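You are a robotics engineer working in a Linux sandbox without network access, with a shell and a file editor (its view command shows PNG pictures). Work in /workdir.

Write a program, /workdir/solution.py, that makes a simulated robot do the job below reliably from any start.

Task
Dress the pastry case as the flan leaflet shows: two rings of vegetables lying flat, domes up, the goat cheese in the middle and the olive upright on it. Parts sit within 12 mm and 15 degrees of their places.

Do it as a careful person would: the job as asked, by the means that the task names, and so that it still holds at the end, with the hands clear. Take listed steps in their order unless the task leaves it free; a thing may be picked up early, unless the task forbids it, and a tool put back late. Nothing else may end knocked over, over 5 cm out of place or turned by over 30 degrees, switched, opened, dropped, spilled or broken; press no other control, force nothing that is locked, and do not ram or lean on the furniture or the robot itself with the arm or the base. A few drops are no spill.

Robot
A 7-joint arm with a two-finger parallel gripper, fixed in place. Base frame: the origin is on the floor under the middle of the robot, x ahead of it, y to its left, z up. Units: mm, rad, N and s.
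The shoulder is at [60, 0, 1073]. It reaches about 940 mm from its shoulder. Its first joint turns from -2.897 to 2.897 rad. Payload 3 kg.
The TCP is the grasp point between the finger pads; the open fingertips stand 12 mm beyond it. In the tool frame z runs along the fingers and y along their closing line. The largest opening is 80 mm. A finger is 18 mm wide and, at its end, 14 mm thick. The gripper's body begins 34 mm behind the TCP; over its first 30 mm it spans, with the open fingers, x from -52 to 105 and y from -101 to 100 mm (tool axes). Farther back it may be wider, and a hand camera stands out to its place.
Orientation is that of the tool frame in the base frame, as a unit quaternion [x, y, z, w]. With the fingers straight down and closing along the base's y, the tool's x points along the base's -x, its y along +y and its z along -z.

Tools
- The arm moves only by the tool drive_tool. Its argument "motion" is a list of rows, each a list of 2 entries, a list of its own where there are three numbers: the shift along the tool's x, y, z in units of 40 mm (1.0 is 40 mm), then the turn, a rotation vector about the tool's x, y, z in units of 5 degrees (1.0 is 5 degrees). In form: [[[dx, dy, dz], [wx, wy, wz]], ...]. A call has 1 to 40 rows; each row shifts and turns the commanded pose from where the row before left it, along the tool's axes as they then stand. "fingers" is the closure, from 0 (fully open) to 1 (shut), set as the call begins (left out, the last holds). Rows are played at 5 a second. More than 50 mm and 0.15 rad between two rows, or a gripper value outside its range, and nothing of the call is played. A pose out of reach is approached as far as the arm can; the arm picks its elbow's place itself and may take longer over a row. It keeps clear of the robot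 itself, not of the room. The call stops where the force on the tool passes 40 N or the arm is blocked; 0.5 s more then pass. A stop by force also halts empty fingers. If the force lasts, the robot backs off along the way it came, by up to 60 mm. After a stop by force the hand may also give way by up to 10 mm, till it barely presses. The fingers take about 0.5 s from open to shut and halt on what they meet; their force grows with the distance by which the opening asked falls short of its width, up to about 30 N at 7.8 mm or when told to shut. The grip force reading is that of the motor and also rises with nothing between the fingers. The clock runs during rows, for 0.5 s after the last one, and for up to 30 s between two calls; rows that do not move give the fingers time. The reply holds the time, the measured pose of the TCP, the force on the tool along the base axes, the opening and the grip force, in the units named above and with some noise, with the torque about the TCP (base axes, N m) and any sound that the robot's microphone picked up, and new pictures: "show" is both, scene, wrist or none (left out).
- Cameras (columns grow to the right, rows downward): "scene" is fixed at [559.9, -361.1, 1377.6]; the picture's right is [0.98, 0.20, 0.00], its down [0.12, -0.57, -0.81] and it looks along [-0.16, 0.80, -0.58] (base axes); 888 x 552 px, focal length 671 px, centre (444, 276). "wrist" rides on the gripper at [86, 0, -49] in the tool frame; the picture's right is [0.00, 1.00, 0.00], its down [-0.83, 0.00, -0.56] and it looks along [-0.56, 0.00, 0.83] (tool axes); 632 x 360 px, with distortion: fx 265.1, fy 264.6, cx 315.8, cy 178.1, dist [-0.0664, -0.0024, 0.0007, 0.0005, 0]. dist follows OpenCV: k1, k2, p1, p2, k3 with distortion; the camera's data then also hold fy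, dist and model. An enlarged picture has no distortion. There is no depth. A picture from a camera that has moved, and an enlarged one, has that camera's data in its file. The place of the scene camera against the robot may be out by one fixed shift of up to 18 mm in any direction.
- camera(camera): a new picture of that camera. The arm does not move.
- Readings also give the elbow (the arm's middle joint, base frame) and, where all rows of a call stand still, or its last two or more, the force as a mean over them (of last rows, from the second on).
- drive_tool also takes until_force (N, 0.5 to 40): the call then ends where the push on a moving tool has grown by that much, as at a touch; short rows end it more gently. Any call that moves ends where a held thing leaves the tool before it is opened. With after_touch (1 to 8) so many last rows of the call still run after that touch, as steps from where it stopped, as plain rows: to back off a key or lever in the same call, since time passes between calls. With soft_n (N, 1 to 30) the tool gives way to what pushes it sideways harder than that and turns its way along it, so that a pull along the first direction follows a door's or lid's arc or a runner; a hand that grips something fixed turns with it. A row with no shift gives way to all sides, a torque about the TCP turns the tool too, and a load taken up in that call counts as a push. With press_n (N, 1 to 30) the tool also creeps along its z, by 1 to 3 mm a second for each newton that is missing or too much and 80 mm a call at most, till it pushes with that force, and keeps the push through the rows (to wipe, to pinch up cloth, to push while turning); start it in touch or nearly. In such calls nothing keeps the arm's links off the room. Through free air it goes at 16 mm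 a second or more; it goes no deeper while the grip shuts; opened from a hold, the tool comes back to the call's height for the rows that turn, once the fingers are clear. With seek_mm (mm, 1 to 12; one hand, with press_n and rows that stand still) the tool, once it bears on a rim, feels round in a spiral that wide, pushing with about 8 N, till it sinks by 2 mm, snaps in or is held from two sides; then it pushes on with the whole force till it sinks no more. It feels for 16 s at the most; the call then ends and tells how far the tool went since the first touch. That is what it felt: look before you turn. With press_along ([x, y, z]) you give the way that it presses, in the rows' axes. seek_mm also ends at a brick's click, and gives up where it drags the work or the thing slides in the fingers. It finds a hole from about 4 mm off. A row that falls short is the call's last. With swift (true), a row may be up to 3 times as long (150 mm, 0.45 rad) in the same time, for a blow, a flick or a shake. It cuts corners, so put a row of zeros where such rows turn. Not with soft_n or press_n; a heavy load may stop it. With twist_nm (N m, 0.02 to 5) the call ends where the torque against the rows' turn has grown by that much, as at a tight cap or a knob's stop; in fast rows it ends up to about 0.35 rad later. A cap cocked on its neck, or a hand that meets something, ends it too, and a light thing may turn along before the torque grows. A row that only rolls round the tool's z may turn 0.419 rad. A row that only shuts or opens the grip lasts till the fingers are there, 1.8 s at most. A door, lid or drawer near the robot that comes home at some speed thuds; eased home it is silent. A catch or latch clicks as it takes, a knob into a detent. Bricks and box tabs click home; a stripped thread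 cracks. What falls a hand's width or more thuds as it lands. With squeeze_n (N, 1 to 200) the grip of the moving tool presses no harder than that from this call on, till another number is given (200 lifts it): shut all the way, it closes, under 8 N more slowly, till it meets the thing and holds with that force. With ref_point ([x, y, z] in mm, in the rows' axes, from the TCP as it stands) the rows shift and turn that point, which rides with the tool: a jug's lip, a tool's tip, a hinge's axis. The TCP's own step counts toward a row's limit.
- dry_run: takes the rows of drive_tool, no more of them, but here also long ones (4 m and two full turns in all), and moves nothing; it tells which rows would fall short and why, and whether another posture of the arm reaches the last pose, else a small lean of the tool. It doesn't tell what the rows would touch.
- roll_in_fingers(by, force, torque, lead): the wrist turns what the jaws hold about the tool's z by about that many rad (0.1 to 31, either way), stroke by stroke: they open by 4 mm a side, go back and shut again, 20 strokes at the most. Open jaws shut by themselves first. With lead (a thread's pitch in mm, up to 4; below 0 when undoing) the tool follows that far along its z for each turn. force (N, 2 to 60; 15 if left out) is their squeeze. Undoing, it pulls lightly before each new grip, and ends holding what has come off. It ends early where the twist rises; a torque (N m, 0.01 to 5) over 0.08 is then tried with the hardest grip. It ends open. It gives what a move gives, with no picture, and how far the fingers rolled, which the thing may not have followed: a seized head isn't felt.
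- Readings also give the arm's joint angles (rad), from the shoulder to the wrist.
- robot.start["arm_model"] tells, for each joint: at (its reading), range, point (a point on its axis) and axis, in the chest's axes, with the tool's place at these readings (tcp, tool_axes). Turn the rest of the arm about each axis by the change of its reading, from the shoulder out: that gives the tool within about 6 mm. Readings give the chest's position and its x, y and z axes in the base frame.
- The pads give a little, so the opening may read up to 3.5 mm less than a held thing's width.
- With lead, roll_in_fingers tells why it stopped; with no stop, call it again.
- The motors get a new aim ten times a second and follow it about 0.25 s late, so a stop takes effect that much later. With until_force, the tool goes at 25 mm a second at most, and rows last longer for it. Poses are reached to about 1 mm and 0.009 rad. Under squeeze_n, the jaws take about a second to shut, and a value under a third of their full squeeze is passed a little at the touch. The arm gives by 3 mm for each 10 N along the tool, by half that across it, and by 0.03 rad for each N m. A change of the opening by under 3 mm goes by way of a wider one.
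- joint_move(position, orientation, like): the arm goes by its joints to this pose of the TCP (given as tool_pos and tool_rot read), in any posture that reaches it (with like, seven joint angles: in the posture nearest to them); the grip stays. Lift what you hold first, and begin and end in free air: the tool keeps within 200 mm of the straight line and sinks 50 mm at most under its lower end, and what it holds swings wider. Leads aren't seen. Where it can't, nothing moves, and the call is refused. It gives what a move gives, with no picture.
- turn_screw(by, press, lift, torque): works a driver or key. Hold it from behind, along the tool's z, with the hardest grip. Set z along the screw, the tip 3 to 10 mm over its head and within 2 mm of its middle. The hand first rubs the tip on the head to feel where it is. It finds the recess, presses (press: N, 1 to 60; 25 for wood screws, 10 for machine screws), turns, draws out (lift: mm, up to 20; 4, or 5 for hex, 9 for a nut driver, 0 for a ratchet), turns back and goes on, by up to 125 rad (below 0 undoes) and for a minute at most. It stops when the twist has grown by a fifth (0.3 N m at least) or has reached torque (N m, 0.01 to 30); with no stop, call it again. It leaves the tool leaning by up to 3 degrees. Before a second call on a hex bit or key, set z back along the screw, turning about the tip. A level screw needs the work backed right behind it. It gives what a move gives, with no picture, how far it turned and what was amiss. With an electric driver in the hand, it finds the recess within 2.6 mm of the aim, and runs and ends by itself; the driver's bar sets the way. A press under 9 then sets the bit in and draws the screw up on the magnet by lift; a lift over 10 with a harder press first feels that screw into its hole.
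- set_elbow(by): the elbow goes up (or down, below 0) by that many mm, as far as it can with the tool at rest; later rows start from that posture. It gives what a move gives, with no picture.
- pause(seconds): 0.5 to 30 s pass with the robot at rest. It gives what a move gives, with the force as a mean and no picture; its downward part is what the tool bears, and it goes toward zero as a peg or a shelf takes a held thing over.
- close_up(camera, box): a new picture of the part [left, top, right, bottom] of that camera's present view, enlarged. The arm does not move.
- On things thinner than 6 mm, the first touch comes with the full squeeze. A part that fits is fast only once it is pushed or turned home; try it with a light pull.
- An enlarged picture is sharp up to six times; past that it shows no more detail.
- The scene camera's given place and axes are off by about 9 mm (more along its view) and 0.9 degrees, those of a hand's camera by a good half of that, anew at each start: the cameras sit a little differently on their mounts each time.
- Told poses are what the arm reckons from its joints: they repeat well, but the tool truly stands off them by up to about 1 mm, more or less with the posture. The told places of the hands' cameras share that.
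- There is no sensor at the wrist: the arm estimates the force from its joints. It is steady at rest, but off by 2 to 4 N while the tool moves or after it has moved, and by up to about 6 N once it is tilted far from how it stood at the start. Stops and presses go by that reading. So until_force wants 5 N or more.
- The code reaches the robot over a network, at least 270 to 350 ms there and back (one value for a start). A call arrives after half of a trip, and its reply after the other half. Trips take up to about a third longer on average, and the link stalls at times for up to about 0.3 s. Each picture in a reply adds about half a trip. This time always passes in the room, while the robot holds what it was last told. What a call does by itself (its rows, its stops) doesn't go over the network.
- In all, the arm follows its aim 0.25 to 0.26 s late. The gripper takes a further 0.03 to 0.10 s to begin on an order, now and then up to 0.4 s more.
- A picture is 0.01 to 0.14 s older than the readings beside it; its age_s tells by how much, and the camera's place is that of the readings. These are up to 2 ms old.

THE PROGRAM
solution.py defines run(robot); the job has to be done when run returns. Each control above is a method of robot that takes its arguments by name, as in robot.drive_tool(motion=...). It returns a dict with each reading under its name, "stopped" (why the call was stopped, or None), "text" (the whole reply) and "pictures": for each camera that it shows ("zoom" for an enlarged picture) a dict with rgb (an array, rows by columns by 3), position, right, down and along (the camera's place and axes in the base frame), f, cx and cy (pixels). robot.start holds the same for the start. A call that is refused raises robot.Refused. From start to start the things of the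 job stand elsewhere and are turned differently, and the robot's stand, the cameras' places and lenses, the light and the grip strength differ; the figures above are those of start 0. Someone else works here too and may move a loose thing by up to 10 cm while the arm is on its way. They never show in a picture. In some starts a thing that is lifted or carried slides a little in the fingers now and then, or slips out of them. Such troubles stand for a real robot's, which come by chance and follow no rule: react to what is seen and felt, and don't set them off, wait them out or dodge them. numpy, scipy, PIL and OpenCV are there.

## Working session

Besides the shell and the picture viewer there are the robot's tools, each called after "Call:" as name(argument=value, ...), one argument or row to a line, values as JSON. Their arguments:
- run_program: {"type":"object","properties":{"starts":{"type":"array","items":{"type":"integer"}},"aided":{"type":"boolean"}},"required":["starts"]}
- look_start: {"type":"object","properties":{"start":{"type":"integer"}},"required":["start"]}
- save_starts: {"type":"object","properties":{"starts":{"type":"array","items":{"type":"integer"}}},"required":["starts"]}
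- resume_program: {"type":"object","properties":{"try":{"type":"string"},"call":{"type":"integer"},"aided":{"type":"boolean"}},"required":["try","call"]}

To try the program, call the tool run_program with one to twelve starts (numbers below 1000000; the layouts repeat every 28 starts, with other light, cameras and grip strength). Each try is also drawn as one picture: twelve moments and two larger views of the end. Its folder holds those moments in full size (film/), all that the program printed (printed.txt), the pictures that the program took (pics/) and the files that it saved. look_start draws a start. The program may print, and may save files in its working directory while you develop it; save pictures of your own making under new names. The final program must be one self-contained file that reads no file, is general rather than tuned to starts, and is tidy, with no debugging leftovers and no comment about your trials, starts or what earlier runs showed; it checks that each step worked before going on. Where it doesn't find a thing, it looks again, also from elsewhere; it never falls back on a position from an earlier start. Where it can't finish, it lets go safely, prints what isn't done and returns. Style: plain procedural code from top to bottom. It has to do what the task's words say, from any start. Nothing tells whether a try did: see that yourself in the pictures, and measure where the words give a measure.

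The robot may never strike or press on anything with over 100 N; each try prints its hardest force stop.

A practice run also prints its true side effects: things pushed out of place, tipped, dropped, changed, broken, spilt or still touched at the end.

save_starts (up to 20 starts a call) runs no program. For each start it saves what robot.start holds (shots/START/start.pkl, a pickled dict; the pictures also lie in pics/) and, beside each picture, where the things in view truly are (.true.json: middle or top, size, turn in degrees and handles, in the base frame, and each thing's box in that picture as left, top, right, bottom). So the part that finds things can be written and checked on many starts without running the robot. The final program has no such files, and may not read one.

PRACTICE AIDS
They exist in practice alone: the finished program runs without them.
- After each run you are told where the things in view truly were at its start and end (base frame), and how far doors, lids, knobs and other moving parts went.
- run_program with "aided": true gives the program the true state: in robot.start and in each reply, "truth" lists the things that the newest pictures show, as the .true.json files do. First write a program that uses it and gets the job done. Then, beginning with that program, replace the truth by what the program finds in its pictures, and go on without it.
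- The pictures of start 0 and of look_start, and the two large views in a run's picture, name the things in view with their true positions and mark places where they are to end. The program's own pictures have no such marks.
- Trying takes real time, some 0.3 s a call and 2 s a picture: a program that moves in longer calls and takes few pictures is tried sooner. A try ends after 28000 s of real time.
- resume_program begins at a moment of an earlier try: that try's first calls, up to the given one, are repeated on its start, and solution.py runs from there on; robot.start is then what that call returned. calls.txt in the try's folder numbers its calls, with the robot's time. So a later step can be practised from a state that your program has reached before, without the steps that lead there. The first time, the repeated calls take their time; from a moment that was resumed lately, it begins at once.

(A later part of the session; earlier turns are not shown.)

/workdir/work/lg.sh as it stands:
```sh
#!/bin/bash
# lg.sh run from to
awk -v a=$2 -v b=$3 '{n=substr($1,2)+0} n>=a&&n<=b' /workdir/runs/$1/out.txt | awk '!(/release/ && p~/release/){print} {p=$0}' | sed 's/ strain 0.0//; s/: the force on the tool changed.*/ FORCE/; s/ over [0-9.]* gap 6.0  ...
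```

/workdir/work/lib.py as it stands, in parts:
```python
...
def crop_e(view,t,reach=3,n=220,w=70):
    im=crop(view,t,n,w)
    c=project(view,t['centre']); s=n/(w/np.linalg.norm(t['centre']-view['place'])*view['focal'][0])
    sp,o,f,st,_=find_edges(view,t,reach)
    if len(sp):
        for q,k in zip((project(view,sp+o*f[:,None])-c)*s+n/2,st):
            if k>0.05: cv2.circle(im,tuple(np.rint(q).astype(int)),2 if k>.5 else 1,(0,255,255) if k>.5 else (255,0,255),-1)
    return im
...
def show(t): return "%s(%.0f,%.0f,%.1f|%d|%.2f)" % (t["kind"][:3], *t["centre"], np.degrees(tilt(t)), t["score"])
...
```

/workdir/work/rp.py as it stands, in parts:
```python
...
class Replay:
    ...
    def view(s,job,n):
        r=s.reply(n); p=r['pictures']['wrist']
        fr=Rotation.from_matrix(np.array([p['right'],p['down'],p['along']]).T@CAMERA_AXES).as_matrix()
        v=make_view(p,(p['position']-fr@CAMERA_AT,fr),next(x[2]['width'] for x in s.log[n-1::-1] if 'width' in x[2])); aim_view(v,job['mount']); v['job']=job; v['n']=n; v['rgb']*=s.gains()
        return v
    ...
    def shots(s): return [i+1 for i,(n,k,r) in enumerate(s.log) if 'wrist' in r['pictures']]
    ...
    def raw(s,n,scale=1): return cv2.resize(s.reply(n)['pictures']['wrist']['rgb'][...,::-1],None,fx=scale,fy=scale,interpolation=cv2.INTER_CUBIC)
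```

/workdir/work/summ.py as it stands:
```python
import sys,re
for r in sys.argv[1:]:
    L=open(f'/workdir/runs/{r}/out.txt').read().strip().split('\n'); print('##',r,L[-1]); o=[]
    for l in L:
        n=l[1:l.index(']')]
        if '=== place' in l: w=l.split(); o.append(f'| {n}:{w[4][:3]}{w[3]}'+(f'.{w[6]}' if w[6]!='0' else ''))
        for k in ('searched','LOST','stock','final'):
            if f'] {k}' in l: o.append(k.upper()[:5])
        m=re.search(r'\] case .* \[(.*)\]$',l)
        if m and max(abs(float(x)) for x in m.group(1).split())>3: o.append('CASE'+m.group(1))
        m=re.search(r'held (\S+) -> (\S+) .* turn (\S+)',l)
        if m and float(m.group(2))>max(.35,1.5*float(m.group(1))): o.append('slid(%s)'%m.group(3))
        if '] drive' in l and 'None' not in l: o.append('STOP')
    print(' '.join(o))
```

Call:
run_program(
  starts=[94,41,91,40,39,88,90,36,68,37,63,84],
)

```text
start 94: the program ran to its end; ended at 869 s after 424 calls; force stops 1, the hardest at 40 N; side effects: none; picture: runs/015_start94/film.png
truly, at the start (base frame, mm): pastry case middle [438.0, 453.0, 775.0], turned -45.0 degrees; tomato half middle [194.0, 491.0, 772.0], turned -2.0 degrees; courgette round middle [153.0, 574.0, 770.0], turned 93.0 degrees; aubergine round middle [769.0, 183.0, 770.0], turned 88.0 degrees; tomato half middle [267.0, 540.0, 772.0], turned -62.0 degrees; courgette round middle [214.0, 632.0, 770.0], turned -82.0 degrees; aubergine round middle [730.0, 264.0, 770.0], turned 169.0 degrees; tomato half middle [301.0, 610.0, 772.0], turned 44.0 degrees; courgette round middle [264.0, 685.0, 770.0], turned -22.0 degrees; aubergine round middle [544.0, 284.0, 770.0], turned -141.0 degrees; tomato half middle [503.0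, 670.0, 760.0], turned 106.0 degrees; courgette round middle [414.0, 734.0, 765.0], turned -8.0 degrees; aubergine round middle [701.0, 375.0, 770.0], turned -83.0 degrees; onion round middle [540.0, 98.0, 765.0], turned 165.0 degrees; mushroom cap middle [103.0, 630.0, 771.0], turned -117.0 degrees; onion round middle [640.0, 76.0, 770.0], turned -79.0 degrees
truly, at the end (base frame, mm): pastry case middle [438.0, 453.0, 775.0], turned -45.0 degrees; tomato half middle [371.0, 384.0, 781.0], turned -47.0 degrees; courgette round middle [416.0, 359.0, 779.0], turned 171.0 degrees; aubergine round middle [464.0, 365.0, 779.0], turned 12.0 degrees; tomato half middle [369.0, 520.0, 781.0], turned -16.0 degrees; courgette round middle [346.0, 477.0, 779.0], turned 176.0 degrees; aubergine round middle [351.0, 428.0, 779.0], turned -26.0 degrees; tomato half middle [505.0, 520.0, 781.0], turned 21.0 degrees; courgette round middle [461.0, 544.0, 779.0], turned -94.0 degrees; aubergine round middle [526.0, 475.0, 779.0], turned 106.0 degrees; tomato half middle [506.0, 384.0, 781.0], turned 166.0 degrees; courgette round middle [534.0, 427.0, 779.0], turned -44.0 degrees; aubergine round middle [414.0, 537.0, 779.0], turned -98.0 degrees; onion round middle [478.0, 487.0, 779.0], turned 144.0 degrees; mushroom cap middle [402.0, 413.0, 780.0], turned -152.0 degrees; onion round middle [452.0, 405.0, 779.0], turned 9.0 degrees
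The flan is dressed.

start 41: the program ran to its end; ended at 921 s after 464 calls; force stops 0; side effects: none; picture: runs/015_start41/film.png
truly, at the start (base frame, mm): pastry case middle [438.0, 453.0, 775.0], turned -45.0 degrees; tomato half middle [185.0, 479.0, 772.0], turned 52.0 degrees; courgette round middle [153.0, 574.0, 770.0], turned 93.0 degrees; aubergine round middle [747.0, 194.0, 770.0], turned -120.0 degrees; tomato half middle [230.0, 540.0, 772.0], turned 51.0 degrees; courgette round middle [377.0, 685.0, 770.0], turned 107.0 degrees; aubergine round middle [723.0, 441.0, 758.0], turned -139.0 degrees; tomato half middle [317.0, 618.0, 772.0], turned 155.0 degrees; courgette round middle [264.0, 685.0, 770.0], turned -22.0 degrees; aubergine round middle [630.0, 313.0, 770.0], turned 40.0 degrees; tomato half middle [508.0, 653.0, 760.0], turned -7.0 degrees; courgette round middle [313.0, 727.0, 770.0], turned 136.0 degrees; aubergine round middle [812.0, 311.0, 770.0], turned 143.0 degrees; onion round middle [624.0, 100.0, 770.0], turned 15.0 degrees; mushroom cap middle [103.0, 630.0, 771.0], turned -117.0 degrees; onion round middle [460.0, 183.0, 766.0], turned 49.0 degrees
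truly, at the end (base frame, mm): pastry case middle [438.0, 453.0, 775.0], turned -45.0 degrees; tomato half middle [372.0, 379.0, 781.0], turned 3.0 degrees; courgette round middle [347.0, 474.0, 779.0], turned -10.0 degrees; aubergine round middle [460.0, 363.0, 779.0], turned 137.0 degrees; tomato half middle [371.0, 520.0, 781.0], turned 96.0 degrees; courgette round middle [532.0, 429.0, 779.0], turned 42.0 degrees; aubergine round middle [419.0, 540.0, 779.0], turned -32.0 degrees; tomato half middle [507.0, 520.0, 781.0], turned 109.0 degrees; courgette round middle [417.0, 358.0, 779.0], turned 56.0 degrees; aubergine round middle [528.0, 472.0, 779.0], turned 27.0 degrees; tomato half middle [507.0, 384.0, 781.0], turned 52.0 degrees; courgette round middle [462.0, 542.0, 779.0], turned -146.0 degrees; aubergine round middle [350.0, 431.0, 779.0], turned 10.0 degrees; onion round middle [452.0, 400.0, 779.0], turned 78.0 degrees; mushroom cap middle [403.0, 413.0, 780.0], turned 170.0 degrees; onion round middle [389.0, 465.0, 779.0], turned 2.0 degrees
The flan is dressed.

start 91: the program ran to its end; ended at 857 s after 436 calls; force stops 0; side effects: none; picture: runs/015_start91/film.png
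truly, at the start (base frame, mm): pastry case middle [297.0, 453.0, 775.0], turned -45.0 degrees; tomato half middle [27.0, 478.0, 769.0], turned -30.0 degrees; courgette round middle [11.0, 574.0, 770.0], turned 93.0 degrees; aubergine round middle [437.0, 164.0, 770.0], turned -136.0 degrees; tomato half middle [131.0, 568.0, 772.0], turned 39.0 degrees; courgette round middle [73.0, 632.0, 770.0], turned -82.0 degrees; aubergine round middle [564.0, 435.0, 766.0], turned 56.0 degrees; tomato half middle [201.0, 612.0, 772.0], turned -9.0 degrees; courgette round middle [123.0, 685.0, 770.0], turned -22.0 degrees; aubergine round middle [604.0, 257.0, 770.0], turned -17.0 degrees; tomato half middle [237.0, 676.0, 772.0], turned -38.0 degrees; courgette round middle [319.0, 686.0, 765.0], turned -55.0 degrees; aubergine round middle [501.0, 216.0, 770.0], turned -96.0 degrees; onion round middle [455.0, 88.0, 770.0], turned -18.0 degrees; mushroom cap middle [-38.0, 630.0, 771.0], turned -117.0 degrees; onion round middle [334.0, 190.0, 770.0], turned 2.0 degrees
truly, at the end (base frame, mm): pastry case middle [297.0, 453.0, 775.0], turned -45.0 degrees; tomato half middle [230.0, 384.0, 781.0], turned -30.0 degrees; courgette round middle [276.0, 359.0, 779.0], turned 21.0 degrees; aubergine round middle [209.0, 431.0, 779.0], turned -156.0 degrees; tomato half middle [230.0, 519.0, 781.0], turned 84.0 degrees; courgette round middle [206.0, 475.0, 779.0], turned -4.0 degrees; aubergine round middle [385.0, 477.0, 779.0], turned 71.0 degrees; tomato half middle [365.0, 384.0, 781.0], turned 29.0 degrees; courgette round middle [322.0, 544.0, 779.0], turned -102.0 degrees; aubergine round middle [322.0, 365.0, 779.0], turned -115.0 degrees; tomato half middle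 [366.0, 521.0, 781.0], turned -83.0 degrees; courgette round middle [389.0, 429.0, 779.0], turned -82.0 degrees; aubergine round middle [274.0, 538.0, 779.0], turned -110.0 degrees; onion round middle [311.0, 403.0, 779.0], turned 58.0 degrees; mushroom cap middle [263.0, 413.0, 780.0], turned 155.0 degrees; onion round middle [334.0, 486.0, 779.0], turned 2.0 degrees
The flan is dressed.

start 40: the program ran to its end; ended at 906 s after 441 calls; force stops 0; side effects: none; picture: runs/015_start40/film.png
truly, at the start (base frame, mm): pastry case middle [368.0, 453.0, 775.0], turned -45.0 degrees; tomato half middle [128.0, 442.0, 768.0], turned -150.0 degrees; courgette round middle [82.0, 574.0, 770.0], turned 93.0 degrees; aubergine round middle [600.0, 218.0, 770.0], turned 116.0 degrees; tomato half middle [216.0, 590.0, 772.0], turned 66.0 degrees; courgette round middle [143.0, 632.0, 770.0], turned -82.0 degrees; aubergine round middle [615.0, 472.0, 758.0], turned -149.0 degrees; tomato half middle [317.0, 653.0, 772.0], turned 49.0 degrees; courgette round middle [194.0, 685.0, 770.0], turned -22.0 degrees; aubergine round middle [369.0, 200.0, 766.0], turned -136.0 degrees; tomato half middle [544.0, 557.0, 760.0], turned 63.0 degrees; courgette round middle [368.0, 728.0, 758.0], turned -86.0 degrees; aubergine round middle [679.0, 257.0, 770.0], turned 52.0 degrees; onion round middle [541.0, 374.0, 770.0], turned -93.0 degrees; mushroom cap middle [32.0, 630.0, 771.0], turned -117.0 degrees; onion round middle [549.0, 135.0, 770.0], turned 134.0 degrees
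truly, at the end (base frame, mm): pastry case middle [368.0, 452.0, 775.0], turned -45.0 degrees; tomato half middle [299.0, 386.0, 781.0], turned -145.0 degrees; courgette round middle [342.0, 361.0, 779.0], turned 20.0 degrees; aubergine round middle [343.0, 539.0, 779.0], turned -161.0 degrees; tomato half middle [297.0, 521.0, 781.0], turned 112.0 degrees; courgette round middle [276.0, 475.0, 779.0], turned -4.0 degrees; aubergine round middle [457.0, 473.0, 779.0], turned -139.0 degrees; tomato half middle [435.0, 521.0, 781.0], turned 4.0 degrees; courgette round middle [390.0, 545.0, 779.0], turned 56.0 degrees; aubergine round middle [393.0, 365.0, 779.0], turned -126.0 degrees; tomato half middle [434.0, 384.0, 781.0], turned 122.0 degrees; courgette round middle [461.0, 427.0, 779.0], turned -149.0 degrees; aubergine round middle [281.0, 427.0, 779.0], turned -18.0 degrees; onion round middle [405.0, 488.0, 779.0], turned -134.0 degrees; mushroom cap middle [333.0, 414.0, 780.0], turned -145.0 degrees; onion round middle [381.0, 405.0, 779.0], turned -168.0 degrees
The flan is dressed.

start 39: the program ran to its end; ended at 926 s after 471 calls; force stops 0; side effects: none; picture: runs/015_start39/film.png
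truly, at the start (base frame, mm): pastry case middle [509.0, 382.0, 775.0], turned -45.0 degrees; tomato half middle [291.0, 448.0, 772.0], turned 141.0 degrees; courgette round middle [223.0, 503.0, 770.0], turned 93.0 degrees; aubergine round middle [746.0, 325.0, 770.0], turned -42.0 degrees; tomato half middle [344.0, 498.0, 772.0], turned 39.0 degrees; courgette round middle [285.0, 562.0, 770.0], turned -82.0 degrees; aubergine round middle [666.0, 198.0, 770.0], turned -92.0 degrees; tomato half middle [388.0, 548.0, 772.0], turned 155.0 degrees; courgette round middle [335.0, 615.0, 770.0], turned -22.0 degrees; aubergine round middle [578.0, 93.0, 770.0], turned 9.0 degrees; tomato half middle [667.0, 473.0, 768.0], turned -127.0 degrees; courgette round middle [478.0, 639.0, 770.0], turned 175.0 degrees; aubergine round middle [800.0, 122.0, 770.0], turned 157.0 degrees; onion round middle [831.0, 175.0, 770.0], turned -124.0 degrees; mushroom cap middle [174.0, 559.0, 771.0], turned -117.0 degrees; onion round middle [760.0, 8.0, 765.0], turned 175.0 degrees
truly, at the end (base frame, mm): pastry case middle [509.0, 382.0, 775.0], turned -45.0 degrees; tomato half middle [442.0, 313.0, 781.0], turned 88.0 degrees; courgette round middle [488.0, 290.0, 779.0], turned 21.0 degrees; aubergine round middle [599.0, 405.0, 779.0], turned -21.0 degrees; tomato half middle [442.0, 450.0, 781.0], turned 90.0 degrees; courgette round middle [421.0, 405.0, 779.0], turned -4.0 degrees; aubergine round middle [485.0, 468.0, 779.0], turned -99.0 degrees; tomato half middle [579.0, 452.0, 781.0], turned 57.0 degrees; courgette round middle [532.0, 476.0, 779.0], turned -95.0 degrees; aubergine round middle [421.0, 360.0, 779.0], turned 20.0 degrees; tomato half middle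 [578.0, 314.0, 781.0], turned 176.0 degrees; courgette round middle [604.0, 360.0, 779.0], turned -70.0 degrees; aubergine round middle [536.0, 295.0, 779.0], turned -121.0 degrees; onion round middle [460.0, 396.0, 779.0], turned -121.0 degrees; mushroom cap middle [475.0, 343.0, 780.0], turned -148.0 degrees; onion round middle [525.0, 333.0, 779.0], turned 144.0 degrees
The flan is dressed.

start 88: the program ran to its end; ended at 870 s after 450 calls; force stops 0; side effects: none; picture: runs/015_start88/film.png
truly, at the start (base frame, mm): pastry case middle [509.0, 382.0, 775.0], turned -45.0 degrees; tomato half middle [264.0, 409.0, 772.0], turned 40.0 degrees; courgette round middle [224.0, 503.0, 770.0], turned 93.0 degrees; aubergine round middle [849.0, 118.0, 770.0], turned -14.0 degrees; tomato half middle [324.0, 484.0, 772.0], turned 140.0 degrees; courgette round middle [513.0, 642.0, 758.0], turned -38.0 degrees; aubergine round middle [790.0, 158.0, 770.0], turned -157.0 degrees; tomato half middle [406.0, 543.0, 772.0], turned -71.0 degrees; courgette round middle [335.0, 615.0, 770.0], turned -22.0 degrees; aubergine round middle [742.0, 90.0, 770.0], turned -87.0 degrees; tomato half middle [449.0, 605.0, 772.0], turned -38.0 degrees; courgette round middle [384.0, 656.0, 770.0], turned 136.0 degrees; aubergine round middle [779.0, 277.0, 770.0], turned 57.0 degrees; onion round middle [481.0, 163.0, 766.0], turned -38.0 degrees; mushroom cap middle [174.0, 559.0, 771.0], turned -117.0 degrees; onion round middle [639.0, 199.0, 770.0], turned -122.0 degrees
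truly, at the end (base frame, mm): pastry case middle [509.0, 382.0, 775.0], turned -45.0 degrees; tomato half middle [439.0, 312.0, 781.0], turned -11.0 degrees; courgette round middle [417.0, 406.0, 779.0], turned 171.0 degrees; aubergine round middle [535.0, 295.0, 779.0], turned -37.0 degrees; tomato half middle [442.0, 449.0, 781.0], turned -175.0 degrees; courgette round middle [599.0, 360.0, 779.0], turned -89.0 degrees; aubergine round middle [483.0, 468.0, 779.0], turned -165.0 degrees; tomato half middle [577.0, 312.0, 781.0], turned -6.0 degrees; courgette round middle [486.0, 289.0, 779.0], turned -94.0 degrees; aubergine round middle [423.0, 357.0, 779.0], turned 18.0 degrees; tomato half middle [576.0, 450.0, 781.0], turned -91.0 degrees; courgette round middle [534.0, 475.0, 779.0], turned -146.0 degrees; aubergine round middle [598.0, 402.0, 779.0], turned 29.0 degrees; onion round middle [457.0, 393.0, 779.0], turned -62.0 degrees; mushroom cap middle [478.0, 345.0, 780.0], turned -67.0 degrees; onion round middle [523.0, 333.0, 779.0], turned -72.0 degrees
The flan is dressed.

start 90: the program ran to its end; ended at 988 s after 490 calls; force stops 0; side effects: none; picture: runs/015_start90/film.png
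truly, at the start (base frame, mm): pastry case middle [509.0, 453.0, 775.0], turned -45.0 degrees; tomato half middle [232.0, 483.0, 769.0], turned -129.0 degrees; courgette round middle [224.0, 574.0, 770.0], turned 93.0 degrees; aubergine round middle [617.0, 280.0, 770.0], turned -114.0 degrees; tomato half middle [355.0, 552.0, 772.0], turned 163.0 degrees; courgette round middle [511.0, 732.0, 758.0], turned 118.0 degrees; aubergine round middle [433.0, 277.0, 766.0], turned -160.0 degrees; tomato half middle [410.0, 618.0, 772.0], turned -165.0 degrees; courgette round middle [335.0, 685.0, 770.0], turned -22.0 degrees; aubergine round middle [738.0, 496.0, 758.0], turned 2.0 degrees; tomato half middle [449.0, 676.0, 772.0], turned -38.0 degrees; courgette round middle [384.0, 727.0, 770.0], turned 136.0 degrees; aubergine round middle [669.0, 551.0, 765.0], turned 125.0 degrees; onion round middle [816.0, 398.0, 765.0], turned 134.0 degrees; mushroom cap middle [174.0, 630.0, 771.0], turned -117.0 degrees; onion round middle [734.0, 81.0, 770.0], turned -48.0 degrees
truly, at the end (base frame, mm): pastry case middle [509.0, 453.0, 775.0], turned -45.0 degrees; tomato half middle [440.0, 385.0, 781.0], turned -126.0 degrees; courgette round middle [417.0, 476.0, 779.0], turned 163.0 degrees; aubergine round middle [596.0, 477.0, 779.0], turned 140.0 degrees; tomato half middle [577.0, 386.0, 781.0], turned 119.0 degrees; courgette round middle [600.0, 431.0, 779.0], turned 81.0 degrees; aubergine round middle [420.0, 432.0, 779.0], turned -155.0 degrees; tomato half middle [576.0, 522.0, 781.0], turned -134.0 degrees; courgette round middle [487.0, 360.0, 779.0], turned -93.0 degrees; aubergine round middle [531.0, 364.0, 779.0], turned 49.0 degrees; tomato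 half middle [442.0, 521.0, 781.0], turned -39.0 degrees; courgette round middle [532.0, 542.0, 779.0], turned 8.0 degrees; aubergine round middle [489.0, 543.0, 779.0], turned -166.0 degrees; onion round middle [547.0, 488.0, 779.0], turned 116.0 degrees; mushroom cap middle [472.0, 415.0, 780.0], turned 176.0 degrees; onion round middle [523.0, 404.0, 779.0], turned 1.0 degrees
The flan is dressed.

start 36: the program ran to its end; ended at 1000 s after 505 calls; force stops 0; side effects: none; picture: runs/015_start36/film.png
truly, at the start (base frame, mm): pastry case middle [291.0, 532.0, 775.0], turned -45.0 degrees; tomato half middle [16.0, 553.0, 768.0], turned 147.0 degrees; courgette round middle [5.0, 651.0, 770.0], turned 93.0 degrees; aubergine round middle [469.0, 160.0, 770.0], turned 27.0 degrees; tomato half middle [63.0, 511.0, 769.0], turned 135.0 degrees; courgette round middle [109.0, 646.0, 770.0], turned -116.0 degrees; aubergine round middle [577.0, 508.0, 764.0], turned -165.0 degrees; tomato half middle [235.0, 770.0, 772.0], turned -33.0 degrees; courgette round middle [116.0, 764.0, 770.0], turned -22.0 degrees; aubergine round middle [401.0, 221.0, 770.0], turned 40.0 degrees; tomato half middle [440.0, 645.0, 760.0], turned 27.0 degrees; courgette round middle [164.0, 805.0, 770.0], turned 136.0 degrees; aubergine round middle [669.0, 417.0, 758.0], turned -42.0 degrees; onion round middle [545.0, 365.0, 770.0], turned -99.0 degrees; mushroom cap middle [-130.0, 698.0, 765.0], turned -115.0 degrees; onion round middle [381.0, 368.0, 770.0], turned 133.0 degrees
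truly, at the end (base frame, mm): pastry case middle [291.0, 532.0, 775.0], turned -45.0 degrees; tomato half middle [224.0, 463.0, 781.0], turned 154.0 degrees; courgette round middle [199.0, 553.0, 779.0], turned -10.0 degrees; aubergine round middle [203.0, 509.0, 779.0], turned 135.0 degrees; tomato half middle [222.0, 599.0, 781.0], turned 178.0 degrees; courgette round middle [384.0, 508.0, 779.0], turned 7.0 degrees; aubergine round middle [380.0, 553.0, 779.0], turned -144.0 degrees; tomato half middle [359.0, 600.0, 781.0], turned -63.0 degrees; courgette round middle [269.0, 438.0, 779.0], turned 48.0 degrees; aubergine round middle [270.0, 619.0, 779.0], turned 5.0 degrees; tomato half middle [360.0, 464.0, 781.0], turned 99.0 degrees; courgette round middle [316.0, 622.0, 779.0], turned -8.0 degrees; aubergine round middle [312.0, 442.0, 779.0], turned 50.0 degrees; onion round middle [305.0, 482.0, 779.0], turned -101.0 degrees; mushroom cap middle [254.0, 492.0, 780.0], turned -150.0 degrees; onion round middle [328.0, 565.0, 779.0], turned -134.0 degrees
Not done: no part sits properly at the place of: olive

start 68: the program ran to its end; ended at 951 s after 492 calls; force stops 0; side effects: none; picture: runs/015_start68/film.png
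truly, at the start (base frame, mm): pastry case middle [368.0, 453.0, 775.0], turned -45.0 degrees; tomato half middle [128.0, 442.0, 768.0], turned -150.0 degrees; courgette round middle [82.0, 574.0, 770.0], turned 93.0 degrees; aubergine round middle [600.0, 218.0, 770.0], turned 116.0 degrees; tomato half middle [216.0, 590.0, 772.0], turned 66.0 degrees; courgette round middle [143.0, 632.0, 770.0], turned -82.0 degrees; aubergine round middle [615.0, 472.0, 758.0], turned -149.0 degrees; tomato half middle [317.0, 653.0, 772.0], turned 49.0 degrees; courgette round middle [194.0, 685.0, 770.0], turned -22.0 degrees; aubergine round middle [369.0, 200.0, 766.0], turned -136.0 degrees; tomato half middle [544.0, 557.0, 760.0], turned 63.0 degrees; courgette round middle [368.0, 728.0, 758.0], turned -86.0 degrees; aubergine round middle [679.0, 257.0, 770.0], turned 52.0 degrees; onion round middle [541.0, 374.0, 770.0], turned -93.0 degrees; mushroom cap middle [32.0, 630.0, 771.0], turned -117.0 degrees; onion round middle [549.0, 135.0, 770.0], turned 134.0 degrees
truly, at the end (base frame, mm): pastry case middle [368.0, 453.0, 775.0], turned -45.0 degrees; tomato half middle [299.0, 384.0, 781.0], turned -149.0 degrees; courgette round middle [345.0, 358.0, 779.0], turned 20.0 degrees; aubergine round middle [342.0, 539.0, 779.0], turned -161.0 degrees; tomato half middle [299.0, 520.0, 781.0], turned 111.0 degrees; courgette round middle [275.0, 475.0, 779.0], turned -3.0 degrees; aubergine round middle [458.0, 473.0, 779.0], turned -139.0 degrees; tomato half middle [435.0, 520.0, 781.0], turned 8.0 degrees; courgette round middle [390.0, 545.0, 779.0], turned 56.0 degrees; aubergine round middle [392.0, 365.0, 779.0], turned -128.0 degrees; tomato half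 middle [434.0, 384.0, 781.0], turned 123.0 degrees; courgette round middle [460.0, 428.0, 779.0], turned -143.0 degrees; aubergine round middle [281.0, 428.0, 779.0], turned -23.0 degrees; onion round middle [405.0, 488.0, 779.0], turned -83.0 degrees; mushroom cap middle [358.0, 501.0, 780.0], turned -149.0 degrees; onion round middle [381.0, 404.0, 779.0], turned -139.0 degrees
The flan is dressed.

start 37: the program ran to its end; ended at 900 s after 461 calls; force stops 0; side effects: none; picture: runs/015_start37/film.png
truly, at the start (base frame, mm): pastry case middle [368.0, 382.0, 775.0], turned -45.0 degrees; tomato half middle [139.0, 424.0, 772.0], turned 33.0 degrees; courgette round middle [82.0, 503.0, 770.0], turned 93.0 degrees; aubergine round middle [532.0, 170.0, 770.0], turned -122.0 degrees; tomato half middle [213.0, 490.0, 772.0], turned 102.0 degrees; courgette round middle [143.0, 562.0, 770.0], turned -82.0 degrees; aubergine round middle [605.0, 212.0, 770.0], turned -101.0 degrees; tomato half middle [278.0, 547.0, 772.0], turned -77.0 degrees; courgette round middle [194.0, 615.0, 770.0], turned -22.0 degrees; aubergine round middle [599.0, 67.0, 770.0], turned -61.0 degrees; tomato half middle [308.0, 605.0, 772.0], turned -38.0 degrees; courgette round middle [344.0, 654.0, 766.0], turned -142.0 degrees; aubergine round middle [523.0, 485.0, 765.0], turned -61.0 degrees; onion round middle [677.0, 260.0, 770.0], turned 119.0 degrees; mushroom cap middle [32.0, 559.0, 771.0], turned -117.0 degrees; onion round middle [647.0, 151.0, 770.0], turned 146.0 degrees
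truly, at the end (base frame, mm): pastry case middle [368.0, 380.0, 775.0], turned -45.0 degrees; tomato half middle [299.0, 313.0, 781.0], turned -12.0 degrees; courgette round middle [344.0, 289.0, 779.0], turned 163.0 degrees; aubergine round middle [341.0, 467.0, 779.0], turned -24.0 degrees; tomato half middle [298.0, 448.0, 781.0], turned 113.0 degrees; courgette round middle [274.0, 404.0, 779.0], turned 176.0 degrees; aubergine round middle [277.0, 359.0, 779.0], turned 179.0 degrees; tomato half middle [434.0, 312.0, 781.0], turned -28.0 degrees; courgette round middle [390.0, 473.0, 779.0], turned 56.0 degrees; aubergine round middle [392.0, 293.0, 779.0], turned -124.0 degrees; tomato half middle [434.0, 448.0, 781.0], turned -75.0 degrees; courgette round middle [459.0, 357.0, 779.0], turned -176.0 degrees; aubergine round middle [453.0, 406.0, 779.0], turned -41.0 degrees; onion round middle [318.0, 394.0, 779.0], turned 97.0 degrees; mushroom cap middle [327.0, 342.0, 780.0], turned -151.0 degrees; onion round middle [381.0, 332.0, 779.0], turned 157.0 degrees
The flan is dressed.

start 63: the program ran to its end; ended at 876 s after 446 calls; force stops 0; side effects: none; picture: runs/015_start63/film.png
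truly, at the start (base frame, mm): pastry case middle [297.0, 453.0, 775.0], turned -45.0 degrees; tomato half middle [27.0, 478.0, 769.0], turned -30.0 degrees; courgette round middle [11.0, 574.0, 770.0], turned 93.0 degrees; aubergine round middle [437.0, 164.0, 770.0], turned -136.0 degrees; tomato half middle [131.0, 568.0, 772.0], turned 39.0 degrees; courgette round middle [73.0, 632.0, 770.0], turned -82.0 degrees; aubergine round middle [564.0, 435.0, 766.0], turned 56.0 degrees; tomato half middle [201.0, 612.0, 772.0], turned -9.0 degrees; courgette round middle [123.0, 685.0, 770.0], turned -22.0 degrees; aubergine round middle [604.0, 257.0, 770.0], turned -17.0 degrees; tomato half middle [237.0, 676.0, 772.0], turned -38.0 degrees; courgette round middle [319.0, 686.0, 765.0], turned -55.0 degrees; aubergine round middle [501.0, 216.0, 770.0], turned -96.0 degrees; onion round middle [455.0, 88.0, 770.0], turned -18.0 degrees; mushroom cap middle [-38.0, 630.0, 771.0], turned -117.0 degrees; onion round middle [334.0, 190.0, 770.0], turned 2.0 degrees
truly, at the end (base frame, mm): pastry case middle [297.0, 453.0, 775.0], turned -45.0 degrees; tomato half middle [230.0, 384.0, 781.0], turned -24.0 degrees; courgette round middle [275.0, 360.0, 779.0], turned 21.0 degrees; aubergine round middle [211.0, 427.0, 779.0], turned -150.0 degrees; tomato half middle [231.0, 521.0, 781.0], turned 92.0 degrees; courgette round middle [206.0, 478.0, 779.0], turned -9.0 degrees; aubergine round middle [385.0, 477.0, 779.0], turned 72.0 degrees; tomato half middle [366.0, 385.0, 781.0], turned 28.0 degrees; courgette round middle [321.0, 546.0, 779.0], turned -102.0 degrees; aubergine round middle [323.0, 366.0, 779.0], turned 12.0 degrees; tomato half middle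 [366.0, 520.0, 781.0], turned -96.0 degrees; courgette round middle [389.0, 430.0, 779.0], turned -86.0 degrees; aubergine round middle [274.0, 538.0, 779.0], turned -110.0 degrees; onion round middle [312.0, 404.0, 779.0], turned 20.0 degrees; mushroom cap middle [261.0, 414.0, 780.0], turned -64.0 degrees; onion round middle [248.0, 466.0, 779.0], turned -36.0 degrees
The flan is dressed.

start 84: the program ran to its end; ended at 943 s after 450 calls; force stops 0; side effects: none; picture: runs/015_start84/film.png
truly, at the start (base frame, mm): pastry case middle [493.0, 499.0, 775.0], turned 41.0 degrees; tomato half middle [284.0, 442.0, 772.0], turned -63.0 degrees; courgette round middle [186.0, 458.0, 766.0], turned -97.0 degrees; aubergine round middle [597.0, 185.0, 770.0], turned 143.0 degrees; tomato half middle [223.0, 523.0, 772.0], turned -156.0 degrees; courgette round middle [275.0, 578.0, 770.0], turned -98.0 degrees; aubergine round middle [667.0, 120.0, 770.0], turned -12.0 degrees; tomato half middle [340.0, 599.0, 772.0], turned -47.0 degrees; courgette round middle [264.0, 685.0, 770.0], turned -22.0 degrees; aubergine round middle [320.0, 373.0, 770.0], turned -134.0 degrees; tomato half middle [438.0, 719.0, 760.0], turned 112.0 degrees; courgette round middle [313.0, 727.0, 770.0], turned 136.0 degrees; aubergine round middle [744.0, 417.0, 758.0], turned 140.0 degrees; onion round middle [363.0, 307.0, 770.0], turned -99.0 degrees; mushroom cap middle [103.0, 630.0, 771.0], turned -117.0 degrees; onion round middle [678.0, 240.0, 770.0], turned 54.0 degrees
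truly, at the end (base frame, mm): pastry case middle [493.0, 499.0, 775.0], turned 41.0 degrees; tomato half middle [424.0, 567.0, 781.0], turned -10.0 degrees; courgette round middle [469.0, 406.0, 779.0], turned -49.0 degrees; aubergine round middle [405.0, 473.0, 779.0], turned 68.0 degrees; tomato half middle [425.0, 429.0, 781.0], turned 159.0 degrees; courgette round middle [584.0, 476.0, 779.0], turned -162.0 degrees; aubergine round middle [513.0, 410.0, 779.0], turned -92.0 degrees; tomato half middle [561.0, 431.0, 781.0], turned -97.0 degrees; courgette round middle [398.0, 522.0, 779.0], turned -124.0 degrees; aubergine round middle [465.0, 585.0, 779.0], turned -52.0 degrees; tomato half middle [559.0, 567.0, 781.0], turned 114.0 degrees; courgette round middle [514.0, 592.0, 779.0], turned -146.0 degrees; aubergine round middle [582.0, 521.0, 779.0], turned 145.0 degrees; onion round middle [529.0, 536.0, 779.0], turned -86.0 degrees; mushroom cap middle [455.0, 459.0, 780.0], turned 155.0 degrees; onion round middle [443.0, 512.0, 779.0], turned 57.0 degrees
The flan is dressed.
```

```bash
cd /workdir/work; python summ.py 015_start{94,41,91,40,39,88,90,36,68,37,63,84} | sed -E 's/\| [0-9]+:[a-z]{3}[0-9]+ (\| )/\1/g; s/\| [0-9]+:[a-z]{3}[0-9]+ (\| )/\1/g; s/\| [0-9]+:[a-z]{3}[0-9]+ (\| )/\1/g; s/\| [0-9]+:[a-z]{3}[0-9]+ (\| )/\1/g; s/\| [0-9]+:[a-z]{3}[0-9]+ (\| )/\1/g'; grep -n 'stopped' ../runs/015_start94/out.txt | cut -c1-250
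```

```text
## 015_start94 [424] cpu 118.376427468
STOCK STOCK | 61:tom1.1 | 97:tom3 STOP | 133:cou5 slid(-0) | 169:cou7 slid(1) | 395:oli19 FINAL
## 015_start41 [464] cpu 111.280354371
STOCK STOCK | 223:aub10.1 | 335:mus16 STOP LOST SEARC | 356:aub11.1 STOCK | 377:mus16.1 | 397:mus17 slid(1) | 435:oli19 FINAL
## 015_start91 [436] cpu 116.172181384
STOCK STOCK | 93:tom3 LOST SEARC | 113:tom3.1 slid(-10) | 185:cou7 slid(0) | 221:aub9 slid(-1) | 369:mus17 slid(-5) | 407:oli19 FINAL
## 015_start40 [441] cpu 131.95574533
STOCK STOCK | 93:tom3 slid(5) | 237:aub11 STOCK | 258:aub11.1 | 350:mus16 slid(-3) | 410:oli19 FINAL
## 015_start39 [471] cpu 122.015019043
STOCK STOCK | 165:cou7 slid(0) | 187:aub8.1 slid(3) | 261:oni12 slid(-1) | 307:oni14.1 | 311:oni14.2 | 315:oni14.3 STOCK | 336:oni14.4 | 340:oni14.5 | 440:oli19 FINAL
## 015_start88 [450] cpu 110.756545639
STOCK STOCK | 77:tom2 slid(-7) | 97:tom3 slid(-6) | 115:cou4 slid(-2) | 133:cou5 slid(1) | 151:cou6 slid(0) | 169:cou7 slid(-1) | 205:aub9 slid(1) | 223:aub10 slid(-1) | 281:oni13 slid(-3) | 299:oni14 slid(5) | 319:mus15 slid(-11) | 337:mus16 slid(-7) | 397:oli19 slid(0) | 419:oli19.1 FINAL
## 015_start90 [490] cpu 128.924501439
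STOCK STOCK | 79:tom2.1 | 115:cou4 slid(-2) | 205:aub8.1 | 223:aub8.2 | 277:aub11 slid(-1) | 317:oni13 slid(-2) | 341:oni14.1 | 399:mus17 slid(-3) | 461:oli19.1 FINAL
## 015_start36 [505] cpu 128.554532325
STOCK STOCK | 111:cou4 slid(0) | 147:cou6 slid(0) | 187:aub8.1 | 223:aub10 slid(-0) | 259:oni12 slid(-2) | 279:oni13 slid(-2) | 299:oni14 slid(-2) | 401:oli19.1 | 405:oli19.2 | 409:oli19.3 STOCK | 430:oli19.4 | 434:oli19.5 | 438:oli19.6 | 442:oli19.7 STOCK | 463:oli19.8 | 467:oli19.9 | 471:oli19.10 | 475:oli19.11 STOCK FINAL
## 015_start68 [492] cpu 131.51349213700001
STOCK STOCK | 183:aub8 slid(4) | 237:aub11 STOCK | 258:aub11.1 | 282:oni12 slid(-2) | 304:oni13.1 | 342:mus15 SEARC | 356:mus15.1 | 396:mus17 STOCK | 417:mus17.1 | 461:oli19 FINAL
## 015_start37 [461] cpu 123.700259591
STOCK STOCK | 39:tom0 slid(-3) | 77:tom2 SEARC | 89:tom2.1 | 125:cou4 slid(-0) | 143:cou5 slid(1) | 181:cou7 slid(1) | 199:aub8 slid(1) | 217:aub9 slid(0) | 253:aub11 slid(-0) | 271:oni12 slid(-1) | 289:oni13 slid(-1) | 309:oni14 slid(-1) STOP LOST SEARC | 330:oni14.1 | 390:mus17 slid(0) | 408:che18 slid(-0) | 432:oli19 FINAL
## 015_start63 [446] cpu 120.101817921
STOCK STOCK | 182:aub8 slid(3) | 238:aub11 STOP LOST SEARC | 257:aub11.1 | 279:oni12.1 | 315:oni14 slid(-2) | 415:oli19 FINAL
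## 015_start84 [450] cpu 118.554880262
STOCK STOCK | 201:aub8.1 | 219:aub9 slid(-0) | 237:aub10 slid(-0) | 381:che18 slid(-29) | 401:che18.1 | 421:oli19 FINAL
51:[104] drive 8 [0.8 0.1 0.6] stopped in row 8: the force on the tool passed its limit at 40 N (the readings are from after the stop); the commanded pose is now the measured one
```

```bash
cd /workdir/work; grep -n 'stock' ../runs/015_start36/out.txt | sed -E 's/(tom|cou|aub|oni|mus)\([^)]*\) ?//g' | cut -c1-150; ./lg.sh 015_start36 385 510 140 | grep -v '] case' | head -70
```

```text
5:[37] stock che(629,315,770.2|0|1.24) oli(568,187,760.2|0|0.78) 
8:[37] stock che(629,315,770.2|0|1.47) oli(569,188,760.2|0|0.88) 
232:[430] stock che(289,531,779.5|0|1.13) oli(569,187,760.2|0|0.88) 
241:[463] stock che(289,531,779.5|0|1.21) oli(569,188,760.2|0|0.89) 
249:[496] stock che(289,531,779.5|0|1.27) oli(569,188,760.2|0|0.87) 
[385] shut 39.5 3.9 [0.5, 0.8, 0.5]
[387] held 0.95 -> 0.91 [-0.   0.  11.7] [ 0.4  0.1 -0.4] turn 3
[387] release cost -9.1 gap 3.1 room 3.0 miss 2.0 lift 0.0 flat 0 slant 0 yaw 165 lean 0
[389] held 1.03 -> 1.24 [-0.   0.  11.7] [ 0.3  0.1 -0.8] turn 1
[390] down [0.7 0.6 0.7] [-0.7, 0.2, 1.5] 39.5
[397] in case 2 | 20
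[397] === place 19 olive try 0 clock 806.4
[401] === place 19 olive try 1 clock 814.6
[405] === place 19 olive try 2 clock 821.5
[409] === place 19 olive try 3 clock 828.4
[412] in case 1 | 20
[419] drive 7 [-1.2 -2.  -0.6] None
[430] stock aub(202,509,780.0|0|0.87) aub(379,552,780.0|0|0.87) aub(311,442,780.0|0|0.82) aub(269,619,780.0|0|0.78) che(289,531,779.5|0|1.13
[430] === place 19 olive try 4 clock 862.1
[431] drive 16 [-0.5  0.3 -2.3] None
[434] === place 19 olive try 5 clock 873.9
[438] === place 19 olive try 6 clock 880.9
[442] === place 19 olive try 7 clock 887.9
[445] in case 1 | 20
[448] drive 10 [ 0.6 -0.8 -1.9] None
[463] stock aub(379,553,780.0|0|0.87) aub(311,442,780.0|0|0.85) aub(202,509,780.0|0|0.83) aub(269,619,780.0|0|0.82) che(289,531,779.5|0|1.21
[463] === place 19 olive try 8 clock 922.3
[464] drive 17 [ 1.5  2.5 -1.2] None
[467] === place 19 olive try 9 clock 931.4
[471] === place 19 olive try 10 clock 938.4
[475] === place 19 olive try 11 clock 945.1
[478] in case 1 | 20
[496] stock aub(202,509,780.0|0|0.87) aub(379,553,780.0|0|0.86) aub(311,442,780.0|0|0.84) aub(269,619,780.0|0|0.82) che(289,531,779.5|0|1.27
[504] in case 4 | 20
[504] final tom(359,464,782.0|0|0.92) 0.9 tom(358,600,782.0|0|0.91) 0.6 tom(221,599,782.0|0|0.92) 0.9 tom(223,463,782.0|0|0.87) 0.6 cou(383,
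[505] cpu 128.554532325
```

```bash
cd /workdir/work; cat > e45.py <<'E'
from rp import *
R=Replay('015_start36'); job=R.job(401); t=[x for x in job['things'] if x['kind']=='olive'][0]; b=job['board']
print(show(t),abs((t['centre']-b['centre'])@b['axes'][:2].T)-b['half'])
ims=[crop_e(R.view(job,n),t,2,300,100) for n in (399,401)]
R=Replay('015_start94'); 
for n in range(99,108): 
    nm,k,r=R.log[n-1]; print(n,nm,len(k.get('motion',[])),r.get('tool_pos'),r.get('force'),r.get('elbow'),np.round(r.get('joint angles',r.get('joints',[0])),2))
job=R.job(97); ims+=[cv2.resize(R.raw(n),(527,300)) for n in R.shots() if 99<=n<=106][-2:]
cv2.imwrite('t.png',np.hstack(ims))
print(job['leaflet'],job['board']['centre'])
E
rm -f t.png; python e45.py; ./lg.sh 015_start94 97 115
```

```text
oli(568,188,760.2|0|0.79) [   9.34 -113.81]
99 camera 0 None None None [0]
100 drive_tool 10 [192.4, 490.3, 829.3] [0.2, 0.9, 0.4] [212.2, 139.0, 1325.9] [ 0.45  0.48  0.8   2.33 -0.67  0.56 -0.05]
101 camera 0 None None None [0]
102 drive_tool 2 [192.5, 490.4, 829.0] [1.4, -2.0, 0.0] [213.0, 139.0, 1326.1] [ 0.45  0.48  0.79  2.33 -0.67  0.56 -0.05]
103 drive_tool 3 [191.4, 489.8, 804.0] [0.5, 1.8, 0.1] [221.9, 152.1, 1312.0] [ 0.51  0.54  0.72  2.32 -0.75  0.52 -0.  ]
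104 drive_tool 8 [192.9, 490.3, 774.6] [0.9, -1.1, 1.3] [233.9, 168.1, 1292.9] [ 0.56  0.62  0.66  2.28 -0.84  0.5   0.06]
105 drive_tool 2 [192.9, 490.2, 774.6] [0.3, -1.1, -0.7] [234.0, 167.0, 1293.0] [ 0.56  0.62  0.66  2.28 -0.83  0.5   0.06]
106 drive_tool 4 [192.9, 489.7, 811.5] [-0.4, -1.1, -1.2] [222.1, 148.1, 1315.1] [ 0.48  0.53  0.76  2.31 -0.73  0.55 -0.01]
107 camera 0 None None None [0]
{'score': np.float32(0.9290508), 'foot': array([574.57, 700.51, 747.31]), 'angle': np.float64(-0.8721985227139963)} [437.24 453.18 759.31]
[97] case cas(438,452,785.3|0|0.93) [ 1.  -0.4  0. ]
[97] in case 1 | 20
[97] === place 3 tomato try 0 clock 204.5
[97] grip tom(192,490,769.5|0|0.94) cost -4.5 yaw 120 lean 0
[99] grip tom(192,490,769.5|0|0.89) cost -5.7 yaw 105 lean 0
[101] grip tom(192,490,769.5|0|0.87) cost -6.0 yaw 105 lean 0
[104] drive 8 [0.8 0.1 0.6] stopped in row 8: the force on the tool passed its limit at 40 N (the readings are from after the stop); the commanded pos
[105] shut 37.2 4.2 [0.3, -1.1, -0.7]
[107] held 0.62 -> 0.67 [-0.1  0.   5.1] [-0.4  0.  -0.6] turn -4
[107] release cost -12.2 gap 5.0 room 3.0 miss 0.0 lift 0.0 flat 0 slant 0 yaw 60 lean 0
[109] held 0.45 -> 0.53 [-0.1  0.   5.1] [0.4 0.  1.2] turn 9
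[110] down [-0.2  0.4 -0.3] [1.5, 0.7, -0.7] 37.2
[115] case cas(437,452,785.3|0|0.89) [-0.5  0.2  0. ]
[115] in case 1 | 20
[115] === place 4 courgette try 0 clock 241.0
[115] grip cou(412,734,762.2|19|0.78) cost 1.6 yaw 224 lean 21
```

View /workdir/work/t.png

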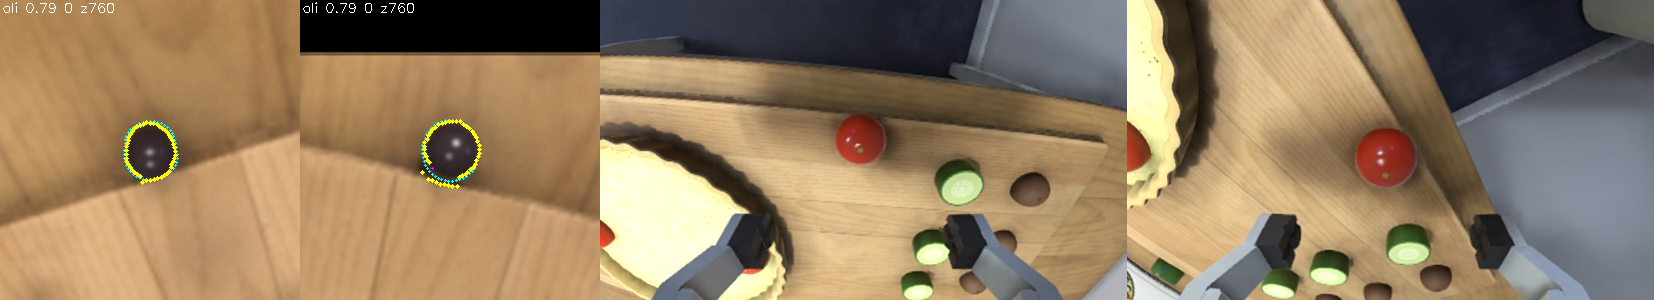

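```bash
cd /workdir/work; for f in ../runs/01[25]*/out.txt; do echo -n "$(echo $f | cut -d/ -f3 | cut -c5-) "; grep '] mount' $f | awk '{print $NF}' | tr '\n' ' '; echo -n '; '; done; echo; grep -h 'drive.*force' ../runs/015*/out.txt | cut -c1-130; for s in 39:300:345 40:237:262 68:340:420 90:200:245 37:77:92 91:93:115; do IFS=: read a b c <<< $s; echo "## $a"; ./lg.sh 015_start$a $b $c 130 | grep -v '] case\|release\|stock'; done
```

```text
start0 [772.4] [772.3] ; start1 [771.6] [772.] ; start2 [771.] [771.2] ; start3 [771.4] [771.5] ; start4 [770.9] [770.8] ; start5 [771.4] [771.3] ; start7 [770.7] [771.1] ; start9 [770.9] [771.3] ; start36 [771.2] [771.5] ; start37 [771.] [771.3] ; start39 [770.6] [770.8] ; start40 [771.4] [771.7] ; start41 [770.8] [771.] ; start63 [771.1] [771.2] ; start68 [770.7] [771.2] ; start84 [771.7] [772.] ; start88 [770.5] [771.] ; start90 [771.5] [771.6] ; start91 [771.4] [771.6] ; start94 [768.] [768.3] ; 
[104] drive 8 [0.8 0.1 0.6] stopped in row 8: the force on the tool passed its limit at 40 N (the readings are from after the stop
## 39
[303] in case 2 | 20
[303] === place 14 onion try 0 clock 600.6
[303] grip oni(760,9,764.8|27|0.89) cost -3.6 yaw 135 lean 20
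[304] drive 11 [-1.8 -1.5  1. ] None
[307] in case 1 | 20
[307] === place 14 onion try 1 clock 609.1
[307] grip oni(760,9,764.8|27|0.89) cost -3.3 yaw 135 lean 20
[311] in case 1 | 20
[311] === place 14 onion try 2 clock 617.9
[311] grip oni(760,9,764.8|27|0.89) cost -3.3 yaw 135 lean 20
[312] drive 12 [-1.5 -1.4  2. ] None
[315] in case 1 | 20
[315] === place 14 onion try 3 clock 627.0
[318] in case 1 | 20
[336] === place 14 onion try 4 clock 657.7
[336] grip oni(760,9,764.7|27|0.90) cost -3.1 yaw 137 lean 19
[340] in case 1 | 20
[340] === place 14 onion try 5 clock 669.2
[340] grip oni(760,9,764.7|27|0.90) cost -3.3 yaw 137 lean 19
[341] drive 12 [-1.3 -1.6 -0.4] None
[342] grip oni(760,9,765.2|29|0.92) cost -4.8 yaw 135 lean 22
[344] grip oni(760,9,765.6|30|0.83) cost -5.0 yaw 135 lean 22
## 40
[237] in case 1 | 19
[237] === place 11 aubergine try 0 clock 491.0
[240] in case 1 | 19
[245] drive 7 [ 0.5  1.  -1.7] None
[258] === place 11 aubergine try 1 clock 523.6
[258] grip aub(369,199,766.5|25|0.80) cost -2.4 yaw 43 lean 9
[260] grip aub(368,200,766.2|23|0.93) cost -4.5 yaw 49 lean 15 strain 0.1
[262] grip aub(369,200,766.9|25|0.83) cost -4.1 yaw 49 lean 10
## 68
[342] in case 2 | 20
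[342] === place 15 mushroom try 0 clock 668.8
[342] grip mus(414,668,758.7|0|0.87) cost -3.7 yaw 53 lean 0
[346] grip mus(414,667,758.7|0|0.94) cost -5.0 yaw 52 lean 0
[350] in case 1 | 19
[356] searched [414.2 667.8 750.2] tom(298,520,781.7|0|0.93) tom(434,519,781.7|0|0.96) aub(342,538,779.7|0|0.81) cou(389,545,779.7
[356] === place 15 mushroom try 1 clock 696.8
[356] grip mus(83,684,770.7|0|0.91) cost -4.0 yaw 135 lean 0
[358] grip mus(83,685,771.2|0|0.76) cost -6.0 yaw 120 lean 0
[360] grip mus(82,685,771.2|0|0.74) cost -6.3 yaw 120 lean 0
[364] shut 31.4 3.7 [-1.1, -0.3, 0.2]
[366] held 0.78 -> 0.78 [-0.7  0.   5.4] [-0.1  0.   0.1] turn -4
[368] held 0.78 -> 0.79 [-0.7  0.   5.4] [-0.1  0.   0.1] turn -3
[369] down [-0.3  0.3 -0. ] [1.4, -0.5, 1.0] 31.4
[376] in case 2 | 19
[376] === place 16 mushroom try 0 clock 738.9
[376] grip mus(31,630,770.7|0|0.79) cost -4.0 yaw 128 lean 0
[378] grip mus(31,629,770.7|0|0.98) cost -5.3 yaw 142 lean 0
[380] grip mus(31,629,770.7|0|0.86) cost -5.5 yaw 142 lean 0
[384] shut 32.2 2.3 [0.2, -0.1, 0.3]
[386] held 0.52 -> 0.67 [-0.9  0.   7. ] [-0.2 -0.  -0.4] turn -0
[388] held 0.60 -> 0.83 [-0.9  0.   7. ] [-0.4  0.  -0.5] turn -3
[389] down [-0.3  0.1  0.5] [1.8, -0.3, -0.7] 32.2
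[396] in case 2 | 19
[396] === place 17 mushroom try 0 clock 776.8
[399] in case 1 | oni(380,403,779.7|0|0.54) 19
[417] === place 17 mushroom try 1 clock 809.0
[417] grip mus(414,667,759.2|0|0.83) cost -3.7 yaw 218 lean 0
[418] drive 20 [ 1.7 -1.5  1.3] None
## 90
[200] down [-0.2  0.1 -0.2] [0.0, -0.9, -0.6] 39.3
[205] in case 1 | 20
[205] === place 8 aubergine try 1 clock 406.8
[205] grip aub(737,497,759.0|0|0.84) cost -0.4 yaw 210 lean 24 strain 0.3
[207] grip aub(738,498,759.1|0|0.57) cost -1.9 yaw 210 lean 24 strain 0.3
[209] grip aub(738,498,759.1|0|0.74) cost -2.0 yaw 210 lean 24 strain 0.3
[213] shut 38.2 6.0 [-1.5, -1.7, -1.4]
[215] held 0.69 -> 0.72 [-0.6  0.  10.5] [-0.3  0.  -0.1] turn -1
[217] held 0.69 -> 0.73 [-0.6  0.  10.5] [-0.2  0.  -0.2] turn -1
[218] down [-0.3  0.2 -0.3] [-0.4, -0.1, -2.5] 38.2
[223] in case 1 | 20
[223] === place 8 aubergine try 2 clock 443.3
[223] grip aub(615,281,771.0|0|0.81) cost -4.8 yaw 180 lean 0
[225] grip aub(616,281,771.0|0|0.94) cost -6.0 yaw 165 lean 0
[227] grip aub(616,281,771.0|0|0.94) cost -6.3 yaw 165 lean 0
[231] shut 38.5 3.9 [0.8, -0.8, -0.4]
[233] held 0.58 -> 0.81 [-0.1  0.  12.1] [ 0.6 -0.   0.1] turn -0
[235] held 0.35 -> 0.47 [-0.1  0.  12.1] [ 0.6 -0.   0.4] turn -1
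[236] down [ 0.2 -0.1 -0.5] [1.0, -1.3, -1.9] 38.5
[241] in case 1 | 20
[241] === place 9 aubergine try 0 clock 481.8
[241] grip aub(331,585,771.1|0|0.00) cost -4.8 yaw 60 lean 0
[243] grip aub(330,586,771.1|0|0.94) cost -6.0 yaw 75 lean 0
[245] grip aub(330,586,771.1|0|0.93) cost -6.3 yaw 75 lean 0
## 37
[77] in case 1 | 20
[77] === place 2 tomato try 0 clock 146.8
[77] grip tom(211,490,772.5|0|0.96) cost -4.3 yaw 82 lean 0
[79] grip tom(211,490,772.5|0|0.92) cost -5.7 yaw 97 lean 0
[83] in case 1 | 20
[89] searched [211.1 489.7 762.3] mus(81,614,771.0|0|0.98) mus(30,559,771.0|0|0.96) mus(135,662,771.0|0|0.94) tom(288,542,772.8|0|
[89] === place 2 tomato try 1 clock 170.9
[89] grip tom(288,542,772.8|0|0.98) cost -4.8 yaw 135 lean 0
[91] grip tom(288,542,772.8|0|0.87) cost -6.0 yaw 120 lean 0
## 91
[93] in case 1 | 20
[93] === place 3 tomato try 0 clock 178.5
[93] grip tom(28,477,770.2|30|0.94) cost -3.0 yaw 68 lean 30 strain 0.1
[95] grip tom(28,477,770.4|32|0.89) cost -4.6 yaw 51 lean 32 strain 0.1
[97] grip tom(28,477,770.5|34|0.84) cost -4.7 yaw 36 lean 34 strain 0.3
[99] drive 4 [1.4 0.8 1.8] None
[100] drive 9 [-2.6 -5.9 21.4] None
[103] LOST OR MISSED [ 23.4 469.1 837.8] 80.0
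[107] in case 1 | 20
[113] searched [ 23.4 469.1 750.6] mus(-38,630,771.4|0|0.97) cou(74,632,770.9|0|0.92) cou(12,573,770.9|0|0.91) tom(28,477,769.5|29
[113] === place 3 tomato try 1 clock 216.7
[113] grip tom(28,477,769.5|29|0.87) cost -3.1 yaw 216 lean 29
[115] grip tom(28,478,770.1|32|0.91) cost -5.9 yaw 226 lean 32
```

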